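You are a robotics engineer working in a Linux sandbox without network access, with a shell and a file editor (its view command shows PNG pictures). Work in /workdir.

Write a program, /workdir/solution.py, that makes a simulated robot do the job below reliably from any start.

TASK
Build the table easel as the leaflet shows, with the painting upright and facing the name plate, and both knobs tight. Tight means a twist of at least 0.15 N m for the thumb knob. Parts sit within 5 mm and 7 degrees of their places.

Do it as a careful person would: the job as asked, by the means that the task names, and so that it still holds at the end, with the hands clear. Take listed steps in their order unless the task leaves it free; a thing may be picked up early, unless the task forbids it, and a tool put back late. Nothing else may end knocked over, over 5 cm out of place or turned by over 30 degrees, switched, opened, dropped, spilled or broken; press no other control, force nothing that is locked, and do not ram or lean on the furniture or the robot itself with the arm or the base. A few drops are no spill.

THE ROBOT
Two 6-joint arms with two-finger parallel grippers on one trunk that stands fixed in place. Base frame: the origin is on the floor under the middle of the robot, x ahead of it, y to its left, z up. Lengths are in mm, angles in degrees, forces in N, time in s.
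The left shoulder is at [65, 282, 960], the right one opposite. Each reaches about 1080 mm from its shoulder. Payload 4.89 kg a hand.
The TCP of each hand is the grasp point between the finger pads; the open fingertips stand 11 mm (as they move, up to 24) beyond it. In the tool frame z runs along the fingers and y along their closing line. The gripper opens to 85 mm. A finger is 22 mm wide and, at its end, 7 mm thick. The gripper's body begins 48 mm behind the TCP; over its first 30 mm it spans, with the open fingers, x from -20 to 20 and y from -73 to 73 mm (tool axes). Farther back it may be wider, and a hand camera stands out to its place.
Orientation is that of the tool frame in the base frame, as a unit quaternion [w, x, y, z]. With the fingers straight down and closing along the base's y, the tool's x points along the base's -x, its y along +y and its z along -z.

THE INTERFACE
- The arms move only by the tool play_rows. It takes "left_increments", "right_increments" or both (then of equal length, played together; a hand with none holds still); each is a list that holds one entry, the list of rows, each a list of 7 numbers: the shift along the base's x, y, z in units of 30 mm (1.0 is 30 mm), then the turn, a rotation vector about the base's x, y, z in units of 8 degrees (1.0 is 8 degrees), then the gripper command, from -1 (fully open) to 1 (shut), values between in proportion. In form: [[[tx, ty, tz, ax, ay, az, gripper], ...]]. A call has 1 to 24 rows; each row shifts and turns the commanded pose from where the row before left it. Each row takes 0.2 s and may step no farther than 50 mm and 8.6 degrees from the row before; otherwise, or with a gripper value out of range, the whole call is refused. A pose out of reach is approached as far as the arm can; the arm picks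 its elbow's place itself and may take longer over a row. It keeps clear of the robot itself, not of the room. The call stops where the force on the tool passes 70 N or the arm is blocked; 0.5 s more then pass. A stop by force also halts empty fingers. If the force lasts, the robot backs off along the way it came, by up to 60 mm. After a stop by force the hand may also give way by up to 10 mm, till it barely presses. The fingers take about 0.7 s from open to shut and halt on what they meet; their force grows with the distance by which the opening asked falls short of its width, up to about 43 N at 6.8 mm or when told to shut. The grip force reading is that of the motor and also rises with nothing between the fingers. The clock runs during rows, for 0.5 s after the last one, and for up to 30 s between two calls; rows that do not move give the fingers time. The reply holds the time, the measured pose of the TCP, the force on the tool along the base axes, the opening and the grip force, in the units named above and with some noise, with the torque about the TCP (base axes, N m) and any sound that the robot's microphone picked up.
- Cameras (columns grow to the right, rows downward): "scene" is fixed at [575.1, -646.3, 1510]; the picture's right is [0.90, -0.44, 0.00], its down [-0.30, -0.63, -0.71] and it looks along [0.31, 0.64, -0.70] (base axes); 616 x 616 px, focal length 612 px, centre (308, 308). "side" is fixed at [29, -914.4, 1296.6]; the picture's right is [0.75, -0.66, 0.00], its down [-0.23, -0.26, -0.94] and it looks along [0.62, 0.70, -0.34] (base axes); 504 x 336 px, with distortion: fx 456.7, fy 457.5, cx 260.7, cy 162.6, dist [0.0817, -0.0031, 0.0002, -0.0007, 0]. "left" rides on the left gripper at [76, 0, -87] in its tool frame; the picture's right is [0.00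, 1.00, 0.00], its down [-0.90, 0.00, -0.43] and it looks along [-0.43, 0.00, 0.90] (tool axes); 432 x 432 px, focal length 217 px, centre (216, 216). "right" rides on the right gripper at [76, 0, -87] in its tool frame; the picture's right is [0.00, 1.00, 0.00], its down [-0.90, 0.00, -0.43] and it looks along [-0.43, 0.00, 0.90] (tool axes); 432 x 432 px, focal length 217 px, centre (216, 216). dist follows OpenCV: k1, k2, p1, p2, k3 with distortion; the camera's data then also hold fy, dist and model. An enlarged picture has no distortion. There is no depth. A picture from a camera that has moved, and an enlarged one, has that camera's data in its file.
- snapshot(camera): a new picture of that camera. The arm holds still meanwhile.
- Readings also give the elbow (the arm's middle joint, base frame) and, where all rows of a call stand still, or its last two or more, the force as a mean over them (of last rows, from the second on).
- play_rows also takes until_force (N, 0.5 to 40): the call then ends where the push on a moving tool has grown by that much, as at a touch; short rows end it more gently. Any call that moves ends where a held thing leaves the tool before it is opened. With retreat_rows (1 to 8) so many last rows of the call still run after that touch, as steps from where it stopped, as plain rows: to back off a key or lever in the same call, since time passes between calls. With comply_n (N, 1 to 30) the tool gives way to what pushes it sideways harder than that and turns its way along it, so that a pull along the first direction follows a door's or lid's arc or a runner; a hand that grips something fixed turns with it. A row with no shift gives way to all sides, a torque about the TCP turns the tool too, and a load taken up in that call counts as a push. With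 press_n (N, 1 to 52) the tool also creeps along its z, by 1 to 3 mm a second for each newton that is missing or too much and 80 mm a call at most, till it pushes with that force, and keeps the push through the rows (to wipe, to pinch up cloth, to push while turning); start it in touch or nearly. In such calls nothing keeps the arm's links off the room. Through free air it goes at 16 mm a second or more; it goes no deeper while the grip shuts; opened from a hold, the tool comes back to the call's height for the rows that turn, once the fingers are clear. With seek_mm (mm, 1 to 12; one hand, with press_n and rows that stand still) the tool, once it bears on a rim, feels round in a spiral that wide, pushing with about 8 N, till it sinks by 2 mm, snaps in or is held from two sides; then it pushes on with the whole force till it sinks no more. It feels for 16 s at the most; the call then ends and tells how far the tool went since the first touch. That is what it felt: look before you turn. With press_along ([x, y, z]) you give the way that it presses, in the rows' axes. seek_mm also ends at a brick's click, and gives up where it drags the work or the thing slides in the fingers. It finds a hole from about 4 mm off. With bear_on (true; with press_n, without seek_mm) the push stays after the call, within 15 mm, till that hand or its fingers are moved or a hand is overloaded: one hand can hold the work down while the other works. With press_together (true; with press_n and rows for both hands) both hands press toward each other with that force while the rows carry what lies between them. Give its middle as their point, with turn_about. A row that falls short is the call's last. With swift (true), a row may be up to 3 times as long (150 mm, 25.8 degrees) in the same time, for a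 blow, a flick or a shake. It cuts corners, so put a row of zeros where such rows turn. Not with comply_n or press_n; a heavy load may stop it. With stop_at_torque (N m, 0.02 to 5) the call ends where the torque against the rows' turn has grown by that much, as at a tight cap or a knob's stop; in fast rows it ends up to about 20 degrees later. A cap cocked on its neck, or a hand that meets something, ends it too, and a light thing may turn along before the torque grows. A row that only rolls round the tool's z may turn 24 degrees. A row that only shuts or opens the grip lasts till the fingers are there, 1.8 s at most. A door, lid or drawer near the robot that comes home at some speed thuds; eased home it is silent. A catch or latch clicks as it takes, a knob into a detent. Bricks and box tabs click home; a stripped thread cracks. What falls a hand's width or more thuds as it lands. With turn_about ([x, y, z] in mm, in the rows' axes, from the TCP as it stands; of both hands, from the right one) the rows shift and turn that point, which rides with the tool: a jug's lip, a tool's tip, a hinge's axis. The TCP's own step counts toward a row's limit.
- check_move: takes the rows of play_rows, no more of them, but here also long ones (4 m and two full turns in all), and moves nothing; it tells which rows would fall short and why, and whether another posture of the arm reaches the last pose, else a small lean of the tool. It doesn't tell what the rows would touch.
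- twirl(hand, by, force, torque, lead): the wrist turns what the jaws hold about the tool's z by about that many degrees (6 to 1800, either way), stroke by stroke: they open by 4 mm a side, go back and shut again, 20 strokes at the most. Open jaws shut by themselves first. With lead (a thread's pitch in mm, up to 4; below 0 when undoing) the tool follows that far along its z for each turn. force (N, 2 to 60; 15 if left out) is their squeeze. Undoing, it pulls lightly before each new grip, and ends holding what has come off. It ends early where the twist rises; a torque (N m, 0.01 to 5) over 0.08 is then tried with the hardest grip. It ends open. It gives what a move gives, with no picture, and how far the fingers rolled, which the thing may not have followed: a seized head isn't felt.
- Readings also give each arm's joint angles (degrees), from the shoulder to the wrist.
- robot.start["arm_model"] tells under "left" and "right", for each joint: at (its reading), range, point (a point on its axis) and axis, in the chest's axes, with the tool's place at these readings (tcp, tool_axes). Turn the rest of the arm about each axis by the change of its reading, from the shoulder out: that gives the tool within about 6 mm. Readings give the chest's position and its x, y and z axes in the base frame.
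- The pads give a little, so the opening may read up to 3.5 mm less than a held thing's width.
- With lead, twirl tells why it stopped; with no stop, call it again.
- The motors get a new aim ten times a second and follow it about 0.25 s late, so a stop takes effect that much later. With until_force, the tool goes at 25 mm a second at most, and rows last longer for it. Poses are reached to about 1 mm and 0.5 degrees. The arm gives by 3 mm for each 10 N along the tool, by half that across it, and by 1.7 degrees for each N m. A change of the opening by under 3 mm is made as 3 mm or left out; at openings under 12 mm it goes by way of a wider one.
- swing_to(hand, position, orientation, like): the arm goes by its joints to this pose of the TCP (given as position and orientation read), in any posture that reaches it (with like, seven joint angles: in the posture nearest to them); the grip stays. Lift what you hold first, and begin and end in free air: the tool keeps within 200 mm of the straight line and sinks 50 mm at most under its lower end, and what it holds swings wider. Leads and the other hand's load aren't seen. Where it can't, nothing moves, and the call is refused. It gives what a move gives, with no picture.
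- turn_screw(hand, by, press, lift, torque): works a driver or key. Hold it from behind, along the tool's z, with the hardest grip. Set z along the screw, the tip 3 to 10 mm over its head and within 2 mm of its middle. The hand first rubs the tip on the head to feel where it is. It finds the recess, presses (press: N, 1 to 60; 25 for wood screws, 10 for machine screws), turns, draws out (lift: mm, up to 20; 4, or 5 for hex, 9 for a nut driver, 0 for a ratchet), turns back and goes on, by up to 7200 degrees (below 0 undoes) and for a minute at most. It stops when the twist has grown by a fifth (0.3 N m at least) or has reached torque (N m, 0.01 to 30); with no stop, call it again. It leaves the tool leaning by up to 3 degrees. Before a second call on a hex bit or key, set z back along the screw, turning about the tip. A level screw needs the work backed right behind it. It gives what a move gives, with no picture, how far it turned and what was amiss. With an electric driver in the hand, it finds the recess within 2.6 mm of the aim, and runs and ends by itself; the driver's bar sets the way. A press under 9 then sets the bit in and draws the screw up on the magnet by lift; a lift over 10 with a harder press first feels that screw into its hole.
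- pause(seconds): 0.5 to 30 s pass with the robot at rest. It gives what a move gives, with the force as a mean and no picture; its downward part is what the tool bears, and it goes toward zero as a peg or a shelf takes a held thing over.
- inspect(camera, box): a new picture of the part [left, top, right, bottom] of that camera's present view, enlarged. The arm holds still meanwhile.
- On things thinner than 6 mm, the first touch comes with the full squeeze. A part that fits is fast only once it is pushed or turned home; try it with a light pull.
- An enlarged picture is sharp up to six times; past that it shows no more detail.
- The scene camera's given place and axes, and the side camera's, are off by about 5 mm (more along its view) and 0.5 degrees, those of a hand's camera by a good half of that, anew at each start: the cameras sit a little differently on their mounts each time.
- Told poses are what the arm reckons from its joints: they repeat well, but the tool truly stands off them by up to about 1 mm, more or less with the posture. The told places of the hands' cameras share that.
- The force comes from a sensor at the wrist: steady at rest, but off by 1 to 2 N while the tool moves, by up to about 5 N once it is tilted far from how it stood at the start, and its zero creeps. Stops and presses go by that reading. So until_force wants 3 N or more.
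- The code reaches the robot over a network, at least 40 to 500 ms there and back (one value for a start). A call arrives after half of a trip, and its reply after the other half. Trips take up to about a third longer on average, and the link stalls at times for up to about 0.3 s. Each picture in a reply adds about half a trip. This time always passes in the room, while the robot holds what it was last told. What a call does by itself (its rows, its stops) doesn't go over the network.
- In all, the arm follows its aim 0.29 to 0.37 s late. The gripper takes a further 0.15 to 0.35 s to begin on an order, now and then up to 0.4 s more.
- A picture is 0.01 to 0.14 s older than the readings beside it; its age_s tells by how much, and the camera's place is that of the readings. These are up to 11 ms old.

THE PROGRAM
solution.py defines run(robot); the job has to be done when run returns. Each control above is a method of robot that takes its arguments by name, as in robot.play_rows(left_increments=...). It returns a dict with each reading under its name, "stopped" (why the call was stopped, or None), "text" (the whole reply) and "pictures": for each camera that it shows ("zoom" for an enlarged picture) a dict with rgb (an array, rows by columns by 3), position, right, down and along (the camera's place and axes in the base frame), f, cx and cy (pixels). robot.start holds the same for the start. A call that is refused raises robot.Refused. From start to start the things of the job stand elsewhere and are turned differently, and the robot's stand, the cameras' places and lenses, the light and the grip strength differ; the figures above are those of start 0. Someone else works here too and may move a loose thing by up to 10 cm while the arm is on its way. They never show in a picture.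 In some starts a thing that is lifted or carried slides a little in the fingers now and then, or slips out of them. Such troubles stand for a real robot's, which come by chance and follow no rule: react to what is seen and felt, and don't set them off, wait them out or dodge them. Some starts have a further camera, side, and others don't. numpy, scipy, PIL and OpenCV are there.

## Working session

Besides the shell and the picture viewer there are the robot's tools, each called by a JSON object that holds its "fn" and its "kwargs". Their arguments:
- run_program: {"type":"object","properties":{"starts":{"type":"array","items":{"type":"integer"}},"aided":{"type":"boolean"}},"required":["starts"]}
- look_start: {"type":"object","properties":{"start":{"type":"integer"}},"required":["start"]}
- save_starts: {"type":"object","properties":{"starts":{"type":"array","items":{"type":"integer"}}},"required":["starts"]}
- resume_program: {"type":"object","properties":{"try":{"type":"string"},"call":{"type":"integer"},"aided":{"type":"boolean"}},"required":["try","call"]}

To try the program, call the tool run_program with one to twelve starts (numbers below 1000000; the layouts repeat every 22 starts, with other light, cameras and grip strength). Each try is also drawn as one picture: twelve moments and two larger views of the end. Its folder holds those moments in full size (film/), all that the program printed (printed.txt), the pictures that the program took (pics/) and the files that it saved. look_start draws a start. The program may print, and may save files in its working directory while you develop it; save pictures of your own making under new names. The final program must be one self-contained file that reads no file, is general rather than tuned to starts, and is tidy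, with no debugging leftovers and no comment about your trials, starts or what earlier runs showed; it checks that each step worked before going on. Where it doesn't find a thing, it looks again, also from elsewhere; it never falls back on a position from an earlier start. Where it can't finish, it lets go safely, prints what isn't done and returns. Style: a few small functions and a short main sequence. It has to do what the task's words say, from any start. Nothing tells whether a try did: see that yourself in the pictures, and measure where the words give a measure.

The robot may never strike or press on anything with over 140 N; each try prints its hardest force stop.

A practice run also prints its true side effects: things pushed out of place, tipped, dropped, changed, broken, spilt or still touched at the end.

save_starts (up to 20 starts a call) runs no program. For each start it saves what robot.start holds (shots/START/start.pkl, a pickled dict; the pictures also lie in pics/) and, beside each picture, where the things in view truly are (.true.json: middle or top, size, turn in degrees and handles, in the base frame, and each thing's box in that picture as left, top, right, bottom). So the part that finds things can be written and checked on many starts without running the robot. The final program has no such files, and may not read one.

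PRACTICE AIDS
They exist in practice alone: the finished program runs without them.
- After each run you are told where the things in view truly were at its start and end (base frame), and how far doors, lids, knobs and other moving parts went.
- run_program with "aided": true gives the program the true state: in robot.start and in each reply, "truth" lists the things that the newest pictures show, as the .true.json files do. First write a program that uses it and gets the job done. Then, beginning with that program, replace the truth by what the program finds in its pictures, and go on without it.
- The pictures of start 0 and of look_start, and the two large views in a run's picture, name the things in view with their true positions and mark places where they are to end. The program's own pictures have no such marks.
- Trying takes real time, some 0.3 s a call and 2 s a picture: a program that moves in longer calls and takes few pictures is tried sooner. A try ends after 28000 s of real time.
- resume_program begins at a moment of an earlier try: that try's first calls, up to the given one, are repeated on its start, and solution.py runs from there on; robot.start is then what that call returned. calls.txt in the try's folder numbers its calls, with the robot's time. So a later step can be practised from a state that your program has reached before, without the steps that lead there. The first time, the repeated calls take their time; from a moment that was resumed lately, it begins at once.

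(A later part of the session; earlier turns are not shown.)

```bash
cd /workdir/dev; cat b_vision.py e_find.py e_lost.py
```

```text
# ---------------------------------------------------------------- fitting parts to pictures

class View:
    """A picture, its camera's pose, and the balls of the robot that may hide things in it."""

    def __init__(self, picture, eye, balls):
        self.rgb, self.eye, self.balls = picture['rgb'], eye, balls
        self.f, self.centre = picture['f'], np.array([picture['cx'], picture['cy']]) - 0.5

    @cached_property
    def image(self):
        return 16 * np.sqrt(self.rgb.astype(np.float32) + 8)

    def project(self, points):
        p = carry(inv(self.eye), points)
        return self.centre + self.f * p[..., :2] / np.maximum(p[..., 2:], 1)

    def sample(self, pixels):
        u, v = np.clip(pixels, -9, 9999).astype(np.float32).reshape(len(pixels), -1, 2).transpose(2, 0, 1)
        values = cv2.remap(self.image, u, v, cv2.INTER_LINEAR, borderMode=cv2.BORDER_REPLICATE)
        return values.reshape(*pixels.shape[:-1], 3)

    def shows(self, points, border=5):
        """Which points lie in the picture and not behind the robot."""
        pixels = self.project(points)
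        inside = ((pixels > border) & (pixels < np.array(self.rgb.shape[1::-1]) - border)).all(1)
        rays, balls = points[inside] - self.eye[:3, 3], self.balls[:, :3] - self.eye[:3, 3]
        along = np.clip(rays @ balls.T, 0, (rays ** 2).sum(1, keepdims=True)) / norm(rays, axis=1, keepdims=True)
        miss = (balls ** 2).sum(1) - 2 * along * (rays @ balls.T) / norm(rays, axis=1, keepdims=True) + along ** 2
        inside[inside] = (miss > (self.balls[:, 3] + 1) ** 2).all(1)
        return inside


def visible_edges(part, view, others):
    """Points, some 2 pixels apart, and directions of those edges of a part that the view shows."""
    samples, eye = EDGES[part.kind], view.eye[:3, 3]
    sight = carry(inv(part.T), eye) - samples[:, :3]
    one, two = ((samples[:, k:k + 3] * sight).sum(1) / norm(sight, axis=1) for k in (6, 9))
    samples = samples[(one * two < 0) | ((np.minimum(one, two) > 0.2) & (samples[:, 12] == 0))]
    points, directions = carry(part.T, samples[:, :3]), samples[:, 3:6] @ part.T[:3, :3].T
    run = np.cumsum(np.minimum(norm(view.project(points + directions) - view.project(points), axis=1), 2))
    seen = np.diff(run // 2, prepend=0) > 0
    seen[seen] = view.shows(points[seen])
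    seen[seen] = ~Solids([part, *others]).hide(eye, points[seen])
    return points[seen], directions[seen]


def edge_profiles(part, views, others, reach, most=800):
    """For visible edge points: pixels moved per unit twist, and the contrast across the edge."""
    gains, profiles = [np.zeros((0, 6))], [np.zeros((0, 2 * reach + 1))]
    edges = [visible_edges(part, view, others) for view in views]
    every = sum(len(points) for points, _ in edges) // most + 1
    for view, (points, directions) in zip(views, edges):
        points, directions = points[::every], directions[::every]
        if not len(points):
            continue
        pixels = view.project(points)
        along = view.project(points + directions) - pixels
        along /= norm(along, axis=1, keepdims=True) + 1e-9
        across = along[:, ::-1] * (1, -1)
        gain = np.stack([((view.project(points + 0.01 * e) - pixels) * across).sum(1) for e in (X, Y, Z)], 1) * 100
        grid = (pixels[:, None, None] + np.arange(-reach - 3, reach + 4)[:, None, None] * across[:, None, None]
                + np.arange(-2, 3)[:, None] * along[:, None, None])
        contrast = norm(gaussian_filter1d(view.sample(grid).mean(2), 1.0, axis=1, order=1), axis=2)[:, 3:-3]
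        gains.append(np.c_[gain, np.cross(points, gain)])
        profiles.append(contrast)
    return np.vstack(gains), np.vstack(profiles)


def edge_offsets(profiles, width):
    """Where the nearest clear edge lies in each profile (pixels), and how much it is trusted."""
    reach, rows = profiles.shape[1] // 2, np.arange(len(profiles))
    middle = profiles[:, 1:-1]
    peaks = middle * (middle >= profiles[:, :-2]) * (middle > profiles[:, 2:])
    best = (peaks * np.exp(-0.5 * (np.arange(1 - reach, reach) / width) ** 2)).argmax(1)
    a, b, c = (profiles[rows, best + k] for k in range(3))
    offsets = best + 1 - reach + np.clip(0.5 * (c - a) / (2 * b - a - c + 1e-6), -0.5, 0.5)
    clear = peaks[rows, best] ** 2 / (peaks[rows, best] ** 2 + 3.0 ** 2)
    return offsets, clear / (1 + (offsets / (0.6 * width)) ** 2) ** 2


def say(gains):
    """Each edge point's share in telling the freedoms apart: a few end points may outweigh a long side."""
    share = (gains @ inv(gains.T @ gains + 30 * np.eye(gains.shape[1])) * gains).sum(1)
    share = np.minimum(share, 15 * share.mean()) + 0.25 * share.mean()
    return share / share.sum()


def best_steps(part, views, others, freedoms):
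    """Distinct moves within the freedoms, best first, that lay the most edge points on contrast."""
    gains = edge_profiles(part, views, others, 1)[0] @ freedoms.T
    if len(gains) < 8:
        return
    reach = int(min(150, np.abs(gains).sum(1).max())) + 4
    chosen = np.searchsorted(np.cumsum(say(gains)), np.arange(0.5, 250) / 250)
    gains, profiles = gains[chosen], edge_profiles(part, views, others, reach)[1][chosen]
    spans, pitch = np.percentile(np.abs(gains), 90, axis=0), 1.5
    while np.prod(2 * (spans // pitch) + 1) > 12000:
        pitch *= 1.1
    slack = int(pitch * 0.5)
    support = maximum_filter1d(profiles / (profiles + 6.0), 2 * slack + 1, axis=1)
    support = gaussian_filter1d(support, 0.5 + slack / 2, axis=1)
    axes = [np.arange(-n, n + 1) / max(n, 1) for n in spans // pitch]
    grid = np.stack(np.meshgrid(*axes), -1).reshape(-1, len(axes))
    columns = np.clip(np.rint(grid @ gains.T).astype(int) + reach, 0, 2 * reach)
    score = support[np.arange(len(gains)), columns].mean(1) * (1 - 0.02 * (grid ** 2).sum(1))
    while score.max() > 0:
        best = score.argmax()
        yield grid[best]
        score[np.percentile(np.abs(columns - columns[best]), 85, axis=1) < 1.5 * pitch + 2] = 0


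def match(part, views, others, freedoms=None):
    """The share of a part's visible edges that the views show where they should be."""
    gains, profiles = edge_profiles(part, views, others, 9)
    if len(gains) < 8:
        return 0.0
    offsets, trust = edge_offsets(profiles, 1.5)
    return np.average((trust > 0.12) / (1 + (offsets / 1.3) ** 6), weights=None if freedoms is None else say(gains @ freedoms.T))


def fit(part, views, others, freedoms, tries=4, noise=2.0):
    """Moves a part onto its edges in the views, and gives its match there.

    freedoms are twists, each as large as its doubt; noise is the doubt of an edge point in pixels.
    """
    freedoms, best = np.array(freedoms), (0.0, 0.0, part.T)
    for moved in islice(best_steps(part, views, others, freedoms), tries):
        guess = Part(part.kind, flow(moved @ freedoms) @ part.T)
        moved = moved + 0.3 * next(best_steps(guess, views, others, 0.3 * freedoms), 0)
        for width in (4.0, 3.0, 2.0, 2.0, 1.5):
            guess.T = flow(moved @ freedoms) @ part.T
            gains, profiles = edge_profiles(guess, views, others, 9)
            offsets, trust = edge_offsets(profiles, width)
            gains = gains @ freedoms.T
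            weighted = gains.T * trust / noise ** 2
            moved += np.linalg.solve(weighted @ gains + np.eye(len(moved)), weighted @ offsets - moved)
        guess.T = flow(moved @ freedoms) @ part.T
        quality = match(guess, views, others, freedoms)
        best = max(best, (quality - 0.003 * moved @ moved, quality, guess.T), key=lambda option: option[0])
        if quality > 0.97:
            break
    _, quality, part.T = best
    return quality


def lying(part, mm=8.0, degrees=5.0, tilt=0.3, height=0.3):
    """Freedoms of a part that rests on something level: the doubts of place, turn, tilt and height."""
    foot = part.at()
    return [twist(mm * X), twist(mm * Y), twist(axis=degrees * Z, about=part.middle()), twist(height * Z),
            twist(axis=tilt * X, about=foot), twist(axis=tilt * Y, about=foot)]


def true_lens(picture, mount):
    """Where a hand's camera truly sits in the tool frame, from how it sees the open fingers."""
    view, fingers = View(picture, mount, np.zeros((0, 4))), Part('fingers', np.eye(4))
    fit(fingers, [view], [], [twist(mm) for mm in (7 * X, 5 * Y, 9 * Z)])
    freedoms = [twist(2 * e) for e in (X, Y, Z)] + [twist(axis=0.25 * e, about=mount[:3, 3]) for e in (X, Y, Z)]
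    quality = fit(fingers, [view], [], freedoms, noise=0.5)
    return inv(fingers.T) @ mount if quality > 0.7 else None


# ---------------------------------------------------------------- finding the parts

PITCH = 2.5
GRID = np.stack(np.meshgrid(np.arange(530, 1180, PITCH), np.arange(-700, 700, PITCH), indexing='ij'), -1)
# Colours against the table's wood, as logarithms: red over green, blue over green, green.
COLOURS = {'base': (0.06, 0.12, -0.31), 'ledge': (-0.81, 0.34, 0.22), 'bar': (0.24, -0.14, 0.1),
           'rail': (0.02, 0.17, -0.19), 'collar': (-0.05, -0.39, 0.37), 'knob': (0.6, 0.17, -0.39),
           'post block': (0.04, -0.02, 0.25), 'panel block': (0.02, 0.0, 0.3)}
HUES, SPREAD = np.float32([[1, 0, 0], [-1, -1, 1], [0, 1, 0]]), np.float32((0.08, 0.08, 0.25))
# Where parts stand in their blocks.
RACKS = {'post block': {'post 1': (55, 0, 6), 'post 2': (-55, 0, 6), 'crest': (0, 0, 17)},
         'panel block': {'painting': (0, 35, 6), 'plate': (0, -35, 8)}}


class Overhead:
    """The table as seen from straight above, put together from several views."""

    def __init__(self, views):
        self.views, self.weights, self.tints = views, [], []
        coarse = np.dstack([GRID[::4, ::4], np.full(GRID[::4, ::4].shape[:2], TABLE + 15)])
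        for view in views:
            shown = view.shows(coarse.reshape(-1, 3)).reshape(coarse.shape[:2]).astype(np.uint8)
            weight = cv2.erode(shown, None) * (400 / norm(coarse - view.eye[:3, 3], axis=2)) ** 4
            self.weights.append(cv2.resize(weight.astype(np.float32), GRID.shape[1::-1])[..., None])
            wood = (shown > 0) & (abs(coarse[..., :2] - (800, 0.7 * view.eye[1, 3])) < (160, 250)).all(2)
            self.tints.append(np.median(view.sample(view.project(coarse[wood])), axis=0))

    def photo(self, height):
        """The colours, in the terms of COLOURS, of what lies at this height."""
        points = np.dstack([GRID, np.full(GRID.shape[:2], TABLE + height)])
        logs = sum(2 * np.log(view.sample(view.project(points)) / tint) * weight
                   for view, weight, tint in zip(self.views, self.weights, self.tints)) / (sum(self.weights) + 1e-4)
        return logs @ HUES


def mean_at(image, offsets):
    """For each cell of the grid, the image's mean at these offsets (mm) from it."""
    steps, (rows, columns) = np.rint(offsets[:, :2] / PITCH).astype(int) + 100, image.shape
    padded = np.pad(image, 100)
    return sum(padded[i:i + rows, j:j + columns] for i, j in steps) / len(steps)


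def peaks(score, yaws, count):
    """Poses on the table with the highest scores, well apart; score maps a turn to a grid of them."""
    scores = np.array([score(turn(yaw * Z)) for yaw in yaws])
    best = scores.max(0)
    for _ in range(count):
        i, j = np.unravel_index(best.argmax(), best.shape)
        yield best[i, j], shift(*GRID[i, j], TABLE) @ turn(yaws[scores[:, i, j].argmax()] * Z)
        best[norm(GRID - GRID[i, j], axis=2) < 15] = 0


def candidates(overhead, kind):
    """Poses at which a part's colour fills the outline of its top and ends there."""
    lx, ly, lz = SIZE[kind]
    photo, colour = overhead.photo(lz), np.float32(COLOURS[kind])
    spread = SPREAD + 0.3 * abs(colour) * (1, 1, 0)
    likeness = cv2.GaussianBlur(np.exp(-0.5 * (((photo - colour) / spread) ** 2).sum(2)), None, 0.7)
    along = np.linspace(0.2, 0.8, 3)[:, None] if lx < 50 else np.linspace(0.06, 0.94, 12)[:, None]
    inner, outer = ([a + along * (b - a) for a, b in zip(ring, np.roll(ring, -1, 0))]
                    for ring in (oblong(lx + d, ly + d, 0) for d in (-10 if kind == 'knob' else -7, 7)))

    def score(R):
        steps = [mean_at(likeness, carry(R, a)) - mean_at(likeness, carry(R, b)) for a, b in zip(inner, outer)]
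        return np.prod(np.maximum(steps, 0.03), axis=0) ** 0.25

    return peaks(score, {'knob': (0,), 'collar': range(0, 90, 10)}.get(kind, range(0, 180, 3)), 18 if kind in RACKS else 4)


def find_leaflet(overhead):
    """The standing leaflet, known by the white of its foot."""
    photo = overhead.photo(0)
    white = ((photo[..., 1] > 0.15) & (photo[..., 2] > 0.15)).astype(np.float32)
    foot = np.array([(-90, y, 0) for y in np.linspace(-200, 200, 21)])
    before = np.r_[foot - 16 * X, [(-85, y, 0) for y in (-240, -225, 225, 240)]]
    score, T = next(peaks(lambda R: mean_at(white, carry(R, foot + 96 * X)) - mean_at(white, carry(R, before + 96 * X)),
                          range(-30, 31, 3), 1))
    return Part('leaflet', T @ shift(x=96)) if score > 0.4 else None


def table_extent(overhead, parts):
    """The table's two corners (x, y): from the parts outward, as far as wood is seen."""
    grey = np.where(sum(overhead.weights)[..., 0] < 1e-3, 1, overhead.photo(0)[..., 1])
    points = np.array([part.middle() for part in parts if part.kind != 'leaflet'])
    xs, ys, low, high = GRID[:, 0, 0], GRID[0, :, 1], points.min(0), points.max(0)
    rows = xs[np.percentile(grey[:, abs(ys) < 400], 35, axis=1) > 0.06]
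    columns = ys[np.percentile(grey[abs(xs - 800) < 150], 35, axis=0) > 0.06]
    return np.array([(rows[rows < low[0]].max(initial=xs[0]) + PITCH, columns[columns < low[1]].max(initial=ys[0])),
                     (max(high[0] + 30, 1000), columns[columns > high[1]].min(initial=ys[-1]))])


def kind_of(name):
    return name.rstrip(' 12')


def best_group(overhead, name, riders, strays, others, last):
    """The likeliest part of this name with the riders that stand on it, or nothing; strays may have left it."""
    kind, views, taken, best = kind_of(name), overhead.views, Solids(others), (0, {})
    guesses = list(candidates(overhead, kind)) + ([(0.3, last.T)] if last and name not in SEATS else [])
    for (score, T), yaw in product(guesses, (0, 180) if name not in SEATS else (0,)):
        part = Part(kind, T @ turn(yaw * Z))
        if score < 0.12 or taken.distance(part.points()).min() < -5 or taken.distance(part.middle()[None])[0] < 3:
            continue
        group = {n: Part(kind_of(n), part.T @ shift(*at)) for n, at in riders.items()}
        quality = fit(part, views, others + list(group.values()), lying(part, 5, 4 if SIZE[kind][0] > 50 else 15, 1, 1), 1)
        group = {name: part} | {n: Part(kind_of(n), part.T @ shift(*at)) for n, at in riders.items()}
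        shown = [match(group[n], views, others + [p for p in group.values() if p is not group[n]]) for n in riders]
        merit = (quality + np.average(shown or [quality], weights=[0.2 if n in strays else 1 for n in riders] or None)) / 2
        if merit > 0.6:
            unmoved = last is not None and norm(part.at() - last.at()) < 12
            best = max(best, (merit + score / 2 + 0.3 * unmoved, group), key=lambda option: option[0])
    return best[1]


def identify(cell, overhead, strays=()):
    """Finds all parts anew, the strays last, and gives the names of the others that it misses."""
    leaflet, missing = find_leaflet(overhead), []
    found = {'leaflet': leaflet} if leaflet else {}
    names = ('base', 'ledge', 'bar', 'rail', *RACKS, 'collar 1', 'collar 2', 'knob 1', 'knob 2')
    for name in sorted(names, key=strays.__contains__):
        if name not in cell.seated:
            riders = {n: at for n, at in RACKS.get(name, SEATS if name == 'base' else {}).items()
                      if (n in cell.seated) == (name == 'base')}
            twins = [part for n, part in cell.parts.items() if n != name and part.kind == kind_of(name) and n not in strays]
            group = best_group(overhead, name, riders, strays, [*found.values(), *twins], cell.parts.get(name))
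            missing += [] if group or name in strays else [name]
            found.update(group)
    cell.parts.update(found)
    return missing


# ---------------------------------------------------------------- finding a part that has fallen

VOXEL, FIELD, LEVELS, WAYS = 3, 252, 48, 8   # the searched space: mm a cell, mm to either side, heights, edge directions


def ground_edges(view, ground, others):
    """How clear an edge of each direction is in the view, laid onto the table's plane; known edges left out."""
    pixels, known = view.project(ground), np.zeros(view.rgb.shape[:2], np.uint8)
    for part in others:
        known[tuple(np.rint(view.project(visible_edges(part, view, others)[0])).astype(int).T[::-1])] = 1
    known = cv2.remap(cv2.dilate(known, None, iterations=2), pixels.astype(np.float32), None, cv2.INTER_NEAREST)
    dx, dy = np.gradient(cv2.GaussianBlur(view.sample(pixels), None, 0.8), axis=(0, 1))
    xx, xy, yy = (cv2.GaussianBlur((a * b).sum(2), None, 1.0) for a, b in ((dx, dx), (dx, dy), (dy, dy)))
    angles = np.arange(WAYS) * 2 * np.pi / WAYS
    across = np.maximum([(yy - xx) * np.cos(a) - 2 * xy * np.sin(a) - 0.6 * (xx + yy) for a in angles], 0)
    return (255 * across / (across + 8 * np.median(xx + yy) + 4) * (1 - known)).astype(np.uint8)


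def strange_edges(views, centre, others):
    """Edges round a point that stand off the table and belong to no known part: [direction, height, x, y]."""
    steps, volume = np.arange(-FIELD, FIELD) + 0.5, []
    ground = centre + np.dstack([*np.meshgrid(steps, steps, indexing='ij'), np.zeros((2 * FIELD, 2 * FIELD))])
    maps = np.array([ground_edges(view, ground, others) for view in views])
    maps -= maps.min(0)
    for z in np.arange(LEVELS) * VOXEL:
        planes = []
        for view, edges in zip(views, maps):
            x, y, height = view.eye[:3, 3] - centre
            warp = np.c_[(1 - z / height) * np.eye(2), z / height * (np.array([y, x]) + FIELD)]
            planes.append([cv2.dilate(cv2.warpAffine(e, warp, e.shape), None)[1::VOXEL, 1::VOXEL] for e in edges])
        volume.append(np.sort(planes, axis=0)[(len(views) - 1) // 2])
    return maximum_filter(np.stack(volume, 1), (1, 3, 3, 3))


def attitude_steps(kind):
    """A turn that lays the part's length along x, and fine enough steps of roll, pitch and yaw (degrees)."""
    length = SIZE[kind].max()
    steps = (30, 10, 3) if length > 150 else (22.5, 15, 6) if length > 100 else (22.5, 22.5, 15)
    return turn((90 if kind == 'post' else 0) * Y), steps


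def rough_poses(kind, volume, centre):
    """Poses that lay a part's upper edges on the strange edges: the best level ones, and distinct leaning ones."""
    level, (roll, pitch, yaw) = attitude_steps(kind)
    samples, found = EDGES[kind][::max(4, len(EDGES[kind]) // 220)], []
    windows = sliding_window_view(np.pad(volume, ((0, 0), (0, 44), (0, 0), (0, 0))), (13, 86, 86), (1, 2, 3))
    steepest = 40 if yaw < 5 else 90
    for r, p in product(np.arange(0, 360, roll), np.arange(-steepest, steepest + 1, pitch)):
        T = turn(p * Y) @ turn(r * X) @ level @ shift(z=-SIZE[kind][2] / 2)
        T = shift(z=-carry(T, samples[:, :3])[:, 2].min()) @ T
        points, ways = carry(T, samples[:, :3]), samples[:, 3:6] @ T[:3, :3].T
        low, high = np.sort([samples[:, k:k + 3] @ T[2, :3] for k in (6, 9)], axis=0)
        upper = (high > 0.2) & ((low < 0.1) | (samples[:, 12] == 0)) & (abs(ways[:, 2]) < 0.8 * norm(ways, axis=1))
        upper &= ~Solids([Part(kind, T)]).hide(2000 * Z, points)
        for angle in np.arange(0, 360, yaw):
            R = turn(angle * Z)
            x, y, z = np.rint(carry(R, points[upper]) / VOXEL).astype(int).T
            way = np.rint((np.arctan2(ways[upper, 1], ways[upper, 0]) + np.radians(angle)) * WAYS / np.pi).astype(int) % WAYS
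            score = windows[way, z, x + 41, y + 41, ::2].sum(0, dtype=np.uint16)
            k, i, j = np.unravel_index(score.argmax(), score.shape)
            place = centre + VOXEL * np.array([i - 42.5, j - 42.5, 2 * k])
            found.append((int(score[k, i, j]) - 70 * len(x), shift(*place) @ R @ T))
    found.sort(key=lambda option: -option[0])
    level, leaning = {}, []
    for _, T in found:
        if abs(T[2, :3]).max() > 0.9999:
            level.setdefault(tuple(np.rint(T[2, :3])), T)
        elif len(leaning) < 10:
            box = carry(T, OUTLINE[kind][::5])
            leaning += [T] * all(Solids([Part(kind, old)]).distance(box).max() > 5 for old in leaning)
    return [*level.values(), *leaning]


def borne(part, others):
    """Whether a part's middle lies over the places where it touches the table or other parts."""
    own, theirs = (np.vstack([carry(p.T, EDGES[p.kind][::3, :3]) for p in group]) for group in ([part], others))
    own = own[np.minimum(Solids(others).distance(own), own[:, 2] - TABLE) < 3]
    touching = np.r_[own, theirs[Solids([part]).distance(theirs) < 3]]
    return ((touching - part.middle()) @ circle(1, 0).T).max(0, initial=-9).min() > -5


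def stands_out(part, views):
    """Whether the views show another colour on a part than on the table round it."""
    core = (part.points() + part.middle()) / 2
    ring = np.r_[part.middle()[:2], TABLE] + np.vstack([circle(r, 0) for r in (50, 90, 130)])
    inner, outer = (np.median([view.sample(view.project(points)) for view in views], axis=1) for points in (core, ring))
    return norm(np.median(2 * np.log(inner / outer), axis=0) @ HUES / SPREAD) > 0.7


def settle(part, views, others, scale):
    """Fits a part in all six freedoms, and gives the number of its visible edge points and how credible it is."""
    level, steps = attitude_steps(part.kind)
    along = (part.T @ inv(level))[:3, 0]
    side = np.cross(Z + 0.01 * X, along) / norm(np.cross(Z + 0.01 * X, along))
    turns = [twist(axis=0.7 * scale * step * axis, about=part.middle())
             for step, axis in zip(steps, (along, side, np.cross(along, side)))]
    fit(part, views, others, [twist(5 * scale * e) for e in (X, Y, Z)] + turns, 2)
    core = part.middle() + np.outer((-0.3, 0, 0.3), SIZE[part.kind].max() * along)
    solids = Solids(other for other in others if other.kind != 'post' or part.kind == 'post')
    if solids.distance(core).min() < -1 or part.points()[:, 2].min() < TABLE - 3.5:
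        return 0, 0.0
    doubt = 0.08 * (not borne(part, others)) + 0.15 * (not stands_out(part, views))
    return sum(len(visible_edges(part, view, others)[0]) for view in views), match(part, views, others) - doubt


def blank_out(volume, centre, points):
    """Clears the strange edges round these points, at all heights."""
    for i, j in np.rint((points - centre)[:, :2] / VOXEL + FIELD / VOXEL).astype(int).clip(3):
        volume[:, :, i - 3:i + 4, j - 3:j + 4] = 0


def aligned(view, part, others):
    """The view shifted by the little that its camera's place is off, as judged by a part that it shows."""
    guess, view = copy(part), copy(view)
    fit(guess, [view], others, [twist(1.5 * view.eye[:3, k]) for k in (0, 1)], 1)
    view.eye = part.T @ inv(guess.T) @ view.eye
    return view


def painted(part, views, others):
    """How well the views show the painting's flowers, sun and soil where its pose has them; 0 from behind."""
    paint = np.array([(-42, -3, 54), (-9, -3, 42), (36, -3, 62), (0, -3, 12), (40, -3, 12)])
    points, contrasts = carry(part.T, np.r_[paint, paint * (-1, 1, -1) + 90 * Z]), []
    for view in views:
        eye = view.eye[:3, 3]
        if (part.middle() - eye) @ part.T[:3, 1] > 0.15 * norm(part.middle() - eye):
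            seen = (view.shows(points) & ~Solids(others).hide(eye, points)).reshape(2, -1).all(0)
            blue = np.log(view.sample(view.project(points))[:, 2]).reshape(2, -1)
            contrasts += list((blue[1] - blue[0])[seen])
    return np.median(contrasts) - 0.15 if contrasts else 0.0


def best_flip(part, views, others, expected):
    """Of the half turns of a part the one that the views bear out; in doubt the nearest to what is expected."""
    options = []
    for axis in (0 * X, 180 * X, 180 * Y, 180 * Z):
        flip = Part(part.kind, part.T @ turn(axis, Z * SIZE[part.kind][2] / 2))
        count, quality = settle(flip, views, others, 0.5)
        bonus = 0.012 * (flip.T * expected)[:3, :3].sum() + (painted(flip, views, others) if part.kind == 'painting' else 0)
        options.append((count * (quality - 0.28 + bonus), quality, flip))
    return max(options, key=lambda option: option[0])[1:]


def merit(part, views, others, scale):
    count, quality = settle(part, views, others, scale)
    return count * (quality - 0.45) if count > 100 else -1e9


def find_fallen(last, guesses, views, centre, others, slack):
    """Yields a part in the poses near a point that the views bear out, or nearly so with some slack."""
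    volume, least = strange_edges(views, centre, others), (0.72 if SIZE[last.kind].max() > 100 else 0.62) - slack
    for _ in range(2):
        parts = [Part(last.kind, T) for T in guesses + rough_poses(last.kind, volume, centre)]
        parts.sort(key=lambda part: -merit(part, views, others, 1.0))
        options = [(part, [aligned(view, part, others) for view in views]) for part in parts[:5]]
        part, trued = max(options, key=lambda option: merit(*option, others, 0.5))
        quality, part = best_flip(part, trued, others, last.T)
        if quality > least and sum(match(part, [view], others) > 0.6 - slack for view in trued) > 1:
            yield bedded(part, others)
        blank_out(volume, centre, np.vstack([part.points() for part in parts]))
        guesses = []


def bedded(part, others):
    """The part laid level and onto what bears it, as far as that lies within the doubt of a fit."""
    kind, middle = part.kind, Z * SIZE[part.kind][2] / 2
    if kind in ('collar', 'rail') and part.T[2, 2] < 0:
        part.T = part.T @ turn(180 * X, middle)
    if kind == 'knob' and abs(part.T[2, 2]) < 0.99:
        part.T = part.T @ turn(-np.degrees(np.arctan2(*part.T[2, :2])) * Z)
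    axis = abs(part.T[2, :3]).argmax()
    level = Part(kind, turn(np.degrees(np.cross(part.T[:3, axis], Z)) / part.T[2, axis], part.middle()) @ part.T)
    if norm(level.points() - part.points(), axis=1).max() < 2.2:
        part = level
    tops = [other.points()[:, 2].max() for other in others if Solids([other]).distance(part.points()).min() < 4]
    drop = min(part.points()[:, 2].min() - np.array([TABLE, *tops]), key=abs)
    return Part(kind, shift(z=-drop * (abs(drop) < 2.5)) @ part.T)
```

```bash
cd /workdir/dev; cat t_log.py t_force.py t_resume.py t_job.py t_truth.py lib.py ed.py; cat ../brief.sh; cat o_cr.py o_right.py o_re.py
```

```text
import pickle, time as _time
np.set_printoptions(precision=2, suppress=True, linewidth=170)
_print, _log = print, []


def print(*a):
    text = ' '.join(map(str, a))
    if not _log:
        _log.append(open('log.txt', 'w'))
    _log[0].write(text + '\n'); _log[0].flush()
    if text.startswith(('Trying', 'Not done', 'The easel')):
        _print(text[:200])


DEV = dict(truth={}, n=0, cell=None, depth=0, fits=[], calls=0)


def _true_of(part):
    best = None
    for t in DEV['truth'].values():
        if NAMES.get(t['name']) == part.kind:
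            d = norm(np.array(t['centre']) - part.middle())
            if best is None or d < best[0]:
                best = (d, t)


class Spy:
    def __init__(self, robot):
        self._r, self.start, self.Refused = robot, robot.start, robot.Refused
        self._note(robot.start)

    def _note(self, reply):
        if reply.get('truth'):
            DEV['truth'] = dict(enumerate(reply['truth']))

    def __getattr__(self, name):
        def call(**kw):
            reply = getattr(self._r, name)(**kw)
            DEV['calls'] += 1
            self._note(reply)
            if reply.get('stopped'):
                h = 'left' if 'left_increments' in kw or kw.get('hand') == 'left' else 'right'
                print('      [%d] stop:' % DEV['calls'], reply['stopped'][:70], 'F', reply.get(h + '_force'), 'M', reply.get(h + '_moment'), 'op', reply.get(h + '_opening'))
            if name == 'twirl':
                print('   twirl', reply['fingers rolled'], reply['strokes'], reply['stopped'], reply['time_s'], reply[kw['hand'] + '_position'])
            if 'sound' in reply.get('text', '').lower() or 'thud' in reply.get('text', ''):
                print('      [%d] heard:' % DEV['calls'], [l for l in reply['text'].splitlines() if 'sound' in l.lower() or 'thud' in l])
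            return reply
        return call


_fit = fit


def fit(part, views, others, freedoms, *a, **kw):
    before = part.T
    q = _fit(part, views, others, freedoms, *a, **kw)
    import sys
    caller = sys._getframe(1).f_code.co_name
    if caller == '<genexpr>': caller = sys._getframe(2).f_code.co_name
    if caller == 'refit':
        caller = sys._getframe(2).f_code.co_name
        d, r = gap(before, part.T)
        t = _true_of(part)
        err = (part.middle() - t['centre']) if t else None
        DEV['n'] += 1
        print('    fit#%d [%d] t=%.0f %s %s q=%.2f moved' % (DEV['n'], DEV['calls'], DEV['cell'].readings.get('time_s', 0), caller, part.kind, q), d, r, 'err', err, t and 'yaw %.1f/%s z%s' % (heading(part.T), t['yaw'], t['foot_top_z']))
        im = overlay(views[0], [part], others, 2 if views[0].rgb.shape[0] < 500 else 1)
        cv2.imwrite('f%03d_%s.jpg' % (DEV['n'], part.kind.replace(' ', '')), im[:, :, ::-1])
        DEV['fits'].append(dict(n=DEV['n'], caller=caller, kind=part.kind, before=before, after=part.T, q=q, views=[dump(v) for v in views],
                                others=[(o.kind, o.T) for o in others], freedoms=np.array(freedoms), truth=t))
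    return q


def save_state(cell, tag):
    state = dict(parts={n: (p.kind, p.T) for n, p in cell.parts.items()}, table=cell.table, seated=list(cell.seated), calls=DEV['calls'], start={k: v for k, v in cell.robot.start.items()},
                 hands=[dict(aim=h.aim, lens=h.lens, mount=h.mount, opening=h.opening, asked=h.asked, picture={k: v for k, v in h.picture.items()}) for h in cell.hands])
    pickle.dump(state, open('state_%s.pkl' % tag.replace(' ', ''), 'wb'))
    print('== state', tag, 'call', DEV['calls'], 't', cell.readings.get('time_s'))


_follow = Hand.follow


def _logged_follow(self, poses, rest=0, **options):
    r = _follow(self, poses, rest, **options)
    d, w = gap(self.aim, self.pose())
    if (norm(d) > 1.2 or norm(w) > 0.4) and (rest or options) or norm(d) > 6:
        print('      [%d] off aim' % DEV['calls'], d, w, 'rest', rest, options, 'F', self.reading('force'))
    return r


Hand.follow = _logged_follow


_peck, _install, _take_stock, _pick, _drag, _see, _choose = peck, install, take_stock, pick, drag, see_through, choose_site


def peck(hand, above, seat):
    h = _peck(hand, above, seat)
    print('   peck above seat %.1f' % (h - seat[2, 3]))
    return h


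_shortfall = shortfall


def shortfall(hand, seat):
    h = _shortfall(hand, seat)
    print('   shortfall %.1f' % h)
    return h


def pick(hand, part, grip):
    print('  pick', part.kind, hand.name, 'lean', 180 - _tilt(part.T @ grip.T), 'w', round(grip.width), 'cost %.1f' % grip.cost, 'at', part.at(), round(heading(part.T)))
    return _pick(hand, part, grip)


def drag(cell, part, goal):
    print('  drag', part.kind, part.at(), round(heading(part.T)), '->', goal[:2, 3], round(heading(goal)))
    return _drag(cell, part, goal)


def take_stock(cell, strays=()):
    DEV['n'] += 1
    if cell.parts:
        cv2.imwrite('f%03d_lost.jpg' % DEV['n'], cell.look().rgb[:, :, ::-1])
        for t in DEV['truth'].values():
            if t['name'] in NAMES and (t.get('tilt') or 0) > 3:
                print('   TILTED', t)
        save_state(cell, 'lost%d' % DEV['n'])
    try:
        _take_stock(cell, strays)
    finally:
        errs = [(round(norm(p.middle() - _true_of(p)['centre']), 1), n) for n, p in cell.parts.items() if _true_of(p)]
        print('  stock', sorted(errs)[::-1][:4], len(cell.parts), 'table', None if cell.table is None else cell.table.ravel())


def see_through(cell, step, *names):
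    _see(cell, step, *names)
    save_state(cell, names[0] if names else 'site')


_find_fallen, _plan_relocation, _put_down = find_fallen, plan_relocation, put_down
DEV['finds'] = []


def _tilt(T):
    return round(float(np.degrees(np.arccos(np.clip(T[2, 2], -1, 1)))))


def find_fallen(last, guesses, views, centre, others, slack):
    t0 = _time.process_time()
    ts = [t for t in DEV['truth'].values() if NAMES.get(t['name']) == last.kind and all(norm(o.middle() - t['centre']) > 8 for o in others if o.kind == last.kind)]
    t = ts[0] if ts else None
    gen = _find_fallen(last, guesses, views, centre, others, slack)
    while True:
        part = next(gen, None)
        DEV['n'] += 1
        print('  find#%d [%d] %s %s at' % (DEV['n'], DEV['calls'], 'far' if slack else 'near', last.kind), centre[:2].round(), '->', part and 'tilt %d q %.2f err %s' % (_tilt(part.T), match(part, views, others), t and (part.middle() - t['centre']).round(1)),
              'true', t and (t['centre'], t.get('tilt'), t['foot_top_z'][0]), 'cpu %.0f' % (_time.process_time() - t0))
        cv2.imwrite('f%03d_find.jpg' % DEV['n'], np.hstack([overlay(v, [part] if part else [], others) for v in views])[:, :, ::-1])
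        DEV['finds'].append(dict(n=DEV['n'], kind=last.kind, last=last.T, guesses=guesses, views=[dump(v) for v in views], centre=centre, others=[(o.kind, o.T) for o in others], t=t, found=part and part.T, slack=slack))
        pickle.dump(DEV['finds'], open('finds.pkl', 'wb'))
        if part is None:
            return
        yield part


_plan_shove = plan_shove


def plan_shove(cell, part):
    t0 = _time.process_time()
    r = _plan_shove(cell, part)
    print('  shove', part.kind, r and (r[0].name, r[1][:3, 3].round(), r[2].round()), 'cpu %.0f' % (_time.process_time() - t0))
    return r


def plan_relocation(cell, name, site, lane):
    t0 = _time.process_time()
    save_state(cell, 'reloc%d' % DEV['n'])
    spot, hand, grip = _plan_relocation(cell, name, site, lane)
    print('  relocate', name, 'tilt', _tilt(cell.parts[name].T), '->', 'slide' if spot is None else (_tilt(spot), spot[:3, 3].round()), 'cpu %.0f' % (_time.process_time() - t0))
    return spot, hand, grip


_plan_slide = plan_slide


def plan_slide(cell, part, path):
    t0 = _time.process_time()
    r = _plan_slide(cell, part, path)
    print('  slide', part.kind, r[1].name, len(r[0]), 'steps', part.middle().round(), '->', Part(part.kind, r[0][-1]).middle().round(), 'turn', gap(part.T, r[0][-1])[1].round(), 'cpu %.0f' % (_time.process_time() - t0))
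    return r

_insert = insert
DEV['dropped'] = set()


def insert(hand, name, yaw):
    cell = hand.cell
    rng = DEV.setdefault('rng', np.random.default_rng(int(abs(cell.robot.start['left_position'][0] * 10 + cell.robot.start['right_position'][1] * 1000))))
    chance = DEV.setdefault('chance', CHANCE[int(rng.integers(len(CHANCE)))] if isinstance(CHANCE, list) else CHANCE)
    if name not in DEV['dropped'] and rng.random() < chance.get(kind_of(name), 0):
        DEV['dropped'].add(name)
        near = shift(z=22) @ seat_and_mouth(cell, name)[1] @ turn(yaw * Z) @ inv(hand.hold)
        route = hand.route(near)
        k = int(rng.integers(2, max(4, min(18, len(route) - 2))))
        path = ([hand.aim] + route)[:k + 4]
        k = max(1, len(path) - 4)
        rows = [[*(d / 30).tolist(), *(r / 8).tolist(), 1 if i < k else 1 - min(85, hand.opening + 8) / 42.5] for i, (d, r) in enumerate(map(gap, path, path[1:]))]
        hand.note(cell.robot.play_rows(**{f'{hand.name}_increments': [rows]}))
        hand.aim = hand.pose()
        part, hand.held = hand.held, None
        hand.open(85)
        print('FORCED DROP', name, 'row', k, 'of', len(route), part.middle())
        raise Trouble(f'forced drop of {name}', part)
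    DEV['dropped'].add(name)
    return _insert(hand, name, yaw)


_see2 = see_through


def see_through(cell, step, *names):
    _see2(cell, step, *names)
    if names and names[0] == LAST:
        raise Trouble('harness ends here')


def run(robot):
    st = pickle.load(open('/workdir/runs/' + RESUME, 'rb'))
    robot = Spy(robot)
    DEV['calls'] = st['calls']
    robot.start = st.get('start') or pickle.load(open('/workdir/shots/0/start.pkl', 'rb'))
    cell = DEV['cell'] = Cell(robot)
    restore(cell, st)
    cell.readings.update(robot.pause(seconds=0.5))
    try:
        job(cell)
    except Trouble as e:
        print('TROUBLE', e)
    finally:
        pickle.dump(DEV['fits'], open('fits.pkl', 'wb'))


_run, _Cell = run, Cell


class Cell(_Cell):
    def __init__(self, robot):
        super().__init__(robot)
        DEV['cell'] = self


def run(robot):
    try:
        _run(Spy(robot))
    except BaseException:
        import traceback
        print(traceback.format_exc())
        raise
    finally:
        pickle.dump(DEV['fits'], open('fits.pkl', 'wb'))


NAMES = {'easel base': 'base', 'easel post': 'post', 'collar': 'collar', 'easel ledge': 'ledge', 'panel painting': 'painting',
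         'clamp bar': 'bar', 'top rail': 'rail', 'sun crest': 'crest', 'stamped name plate': 'plate', 'thumb knob': 'knob',
         'post block': 'post block', 'panel block': 'panel block'}


def true_parts(things):
    parts = {}
    for t in things:
        kind = NAMES.get(t['name'])
        if kind:
            name = kind
            if kind in ('post', 'collar', 'knob'):
                name = kind + (' 2' if kind + ' 1' in parts else ' 1')
            parts[name] = Part(kind, shift(*t['centre'][:2], t['foot_top_z'][0]) @ turn((t['yaw'] + 15 * (kind == 'knob')) * Z))
    if 'panel block' not in parts and 'plate' in parts and 'painting' in parts:
        parts['panel block'] = Part('panel block', shift(*(parts['plate'].at() + parts['painting'].at())[:2] / 2, 740) @ turn(heading(parts['plate'].T) * Z))
    if 'post block' not in parts and 'crest' in parts:
        parts['post block'] = Part('post block', shift(*parts['crest'].at()[:2], 740) @ turn(heading(parts['crest'].T) * Z))
    return parts


def dump(view):
    return dict(rgb=view.rgb, eye=view.eye, balls=view.balls, f=view.f, cx=view.centre[0] + .5, cy=view.centre[1] + .5, tool=getattr(view, 'tool', None))


def undump(d):
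    v = View(d, d['eye'], d['balls']); v.tool = d['tool']
    return v


def overlay(view, parts, others=(), scale=1, color=(0, 255, 0)):
    im = cv2.resize(view.rgb, None, fx=scale, fy=scale, interpolation=cv2.INTER_CUBIC)
    for p in parts:
        pts, _ = visible_edges(p, view, [o for o in others if o is not p])
        for u, v in (view.project(pts) + .5) * scale - .5:
            cv2.circle(im, (int(round(u * 16)), int(round(v * 16))), 12, color, -1, cv2.LINE_AA, 4)
    return im


def restore(cell, st):
    cell.parts = {n: Part(k, T) for n, (k, T) in st['parts'].items()}
    cell.table, cell.seated = st['table'], list(st['seated'])
    Solids.front = cell.table[0, 0]
    for h, d in zip(cell.hands, st['hands']):
        for k, v in d.items():
            setattr(h, k, v)
import glob, os
_d=os.path.dirname(os.path.abspath(__file__))
for _f in sorted(glob.glob(_d+'/[a-h]_*.py'))+[_d+'/t_truth.py']:
    exec(compile(open(_f).read(),_f,'exec'))
import pickle, time
from PIL import Image
np.set_printoptions(precision=2,suppress=True,linewidth=160)
def sheet(ims,cols,f='/tmp/m.png'):
    h=max(i.shape[0] for i in ims); w=max(i.shape[1] for i in ims)
    M=np.zeros((-(-len(ims)//cols)*h,cols*w,3),'u1')
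    for k,i in enumerate(ims): M[k//cols*h:k//cols*h+i.shape[0],k%cols*w:k%cols*w+i.shape[1]]=i
    Image.fromarray(M).save(f)
class _R: pass
def load_state(f):
    st=pickle.load(open(f,'rb')); r=_R(); r.start=pickle.load(open(_d+'/../shots/0/start.pkl','rb'))
    cell=Cell(r); restore(cell,st); return cell
def sub(f, old, new, n=1):
    s=open(f).read()
    assert s.count(old)>=1, (f, old)
    open(f,'w').write(s.replace(old,new) if n==0 else s.replace(old,new,n))
def between(f, a, b, new):
    s=open(f).read(); i=s.index(a); j=s.index(b,i) if b else len(s)
    open(f,'w').write(s[:i]+new+s[j:])
#!/bin/bash
# brief.sh RUN from-pattern to-pattern
sed -n "/$2/,/${3:-ZZZZ}/p" /workdir/runs/$1/log.txt | grep -v -e "off aim" -e "force on the tool changed" -e "== state lost" | sed 's/np.float64//g; s/  */ /g; s/moved \(\[[^]]*\]\) \[[^]]*\]/mv \1/; s/.size.: \[[^]]*\], //' | awk '/peck/{printf "%s%s", (p?" ":"  pecks "), $NF; p=1; next} {if(p)print ""; p=0; print}' | cut -c1-150
from lib import *
import sys
def load(arg):
    run,n=arg.split(':')
    F=[f for f in pickle.load(open(f'../runs/{run}/finds.pkl','rb')) if f['n']==int(n)][0]
    return F,[undump(v) for v in F['views']],[Part(k,T) for k,T in F['others']]
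if __name__=='__main__':
  ims=[]
  for arg in ('026_start115:98','026_start116:102'):
    F,views,others=load(arg)
    p=Part('crest',F['guesses'][0])
    for _ in range(2): print(settle(p,views,others,0.6))
    tr=[aligned(v,p,others) for v in views]
    print(settle(p,tr,others,0.3),[round(match(p,[v],others),2) for v in tr],p.middle(),F['t'])
    ims+=[overlay(v,[p],others,2)[150:714,150:714] for v in tr]
  sheet(ims,3)
from lib import *
import sys, lib
def tilt(T): return round(float(np.degrees(np.arccos(np.clip(T[2,2],-1,1)))))
def camlean(T): return (180-tilt(T))*(-1 if T[2,0]>0 else 1)
def play(cell,name):
    part=cell.parts[name]; site=cell.parts['base'].T; out=[]; t=time.time(); start=part.middle()[:2].round()
    for _ in range(6):
        c,h,g,goal=plan_seating(cell,name,site)
        if h: out.append('SEAT %s c%.0f w%.0f %d>%d'%(h.name[0],c,g.width,camlean(part.T@g.T),camlean(goal@g.T))); break
        spot,h,g=plan_relocation(cell,name,site,Solids([]))
        if spot is None and abs(part.T[2,:3]).max()<0.99 and (plan:=plan_shove(cell,part)):
            out.append('[shove %s %s by %s]'%(plan[0].name[0],plan[1][:3,3].round(),plan[2].round()))
            part.T=shift(*plan[2])@part.T
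            axis=abs(part.T[2,:3]).argmax(); part.T=turn(np.degrees(np.cross(part.T[:3,axis],Z))/part.T[2,axis],part.middle())@part.T
            part.T=shift(z=TABLE-part.points()[:,2].min())@part.T
            continue
        if spot is None:
            def fake(cell,n,site,lane):
                s,h,g=plan_relocation(cell,n,site,lane); out.append('(%s %s)'%(n,'NO' if s is None else s[:2,3].round()))
                if s is not None: cell.parts[n].T=s
            lib.relocate=fake
            path=clear_lane(cell,part,site)
            try: path,h,press,op=plan_slide(cell,part,path)
            except Trouble as e: out.append('STUCK %d'%len(path)); break
            part.T=path[-1]; out.append('[slide %s %d %s]'%(h.name[0],len(path),part.middle()[:2].round()))
            if slide_left(cell,part,cell.solids(but=[part]))==0:
                axis=abs(part.T[2,:3]).argmax(); part.T=turn(np.degrees(np.cross(part.T[:3,axis],Z))/part.T[2,axis],part.middle())@part.T
                part.T=shift(z=TABLE-part.points()[:,2].min())@part.T
            continue
        out.append('[%s c%.0f w%.0f %d>%d tilt %d %s]'%(h.name[0],g.cost,g.width,camlean(part.T@g.T),camlean(spot@g.T),tilt(spot),spot[:2,3].round()) if h else 'DRAG'); part.T=sunk_flat(Part(part.kind,spot)).T
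    print(name,start,' '.join(out),'%.0fs'%(time.time()-t),flush=True)
if __name__=='__main__':
  rng=np.random.default_rng(int(sys.argv[1]))
  for f in sys.argv[2:]:
    run,name,*st=f.split(':'); name=name.replace('_',' ')
    if st: play(load_state(f'../runs/{run}/state_{st[0]}.pkl'),name); continue
    prev=(['site']+list(SEATS))[list(SEATS).index(name)].replace(' ','')
    cell=load_state(f'../runs/{run}/state_{prev}.pkl'); site=cell.parts['base'].T; kind=kind_of(name); part=cell.parts[name]; home=part.middle()
    ways={'post':[90*X],'crest':[90*X],'plate':[90*X,-90*X,180*X,0*X],'collar':[90*X],'knob':[90*X,180*X,45*X,130*X],'painting':[90*X,-90*X]}.get(kind,[90*X,180*X,20*Y])
    for way in ways:
      for rep in range(2):
        while True:
            T=shift(*(home[:2]+rng.uniform(0,0.7)*(site[:2,3]-home[:2])+rng.normal(0,70,2)))@turn(rng.uniform(0,360)*Z)@resting(kind,way)
            if cell.solids(but=[part]).distance(Part(kind,T).points()).min()>1 and on_table(cell,Part(kind,T).points(),0): break
        keep={n:p.T for n,p in cell.parts.items()}; part.T=T; play(cell,name)
        for n in keep: cell.parts[n].T=keep[n]
from lib import *
import sys, lib
from o_cr import load
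def tilt(T): return round(float(np.degrees(np.arccos(np.clip(T[2,2],-1,1)))))
V='-v' in sys.argv
_s=lib.settle
def st(part,views,others,scale):
    m=part.middle(); r=_s(part,views,others,scale)
    if V and (scale<1 or norm(part.middle()-TR)<25 or norm(m-TR)<25): print('    settle',scale,m.round(),'->',part.middle().round(),tilt(part.T),r[0],round(r[1],2),borne(part,others),stands_out(part,views))
    return r
lib.settle=st
for arg in [a for a in sys.argv[1:] if a[0]!='-']:
    F,views,others=load(arg); t=F['t']; t0=time.time(); TR=np.array(t['centre'])
    p=next(find_fallen(Part(F['kind'],F['last']),F['guesses'],views,F['centre'],others,F.get('slack',0.15 if '-f' in sys.argv else 0)),None)
    print(arg,F['kind'],'d',round(norm((TR-F['centre'])[:2])),'true tilt',t.get('tilt'),'->',p and ('tilt %d err %.0f'%(tilt(p.T),norm(p.middle()-TR))),'%.0fs'%(time.time()-t0),flush=True)
```

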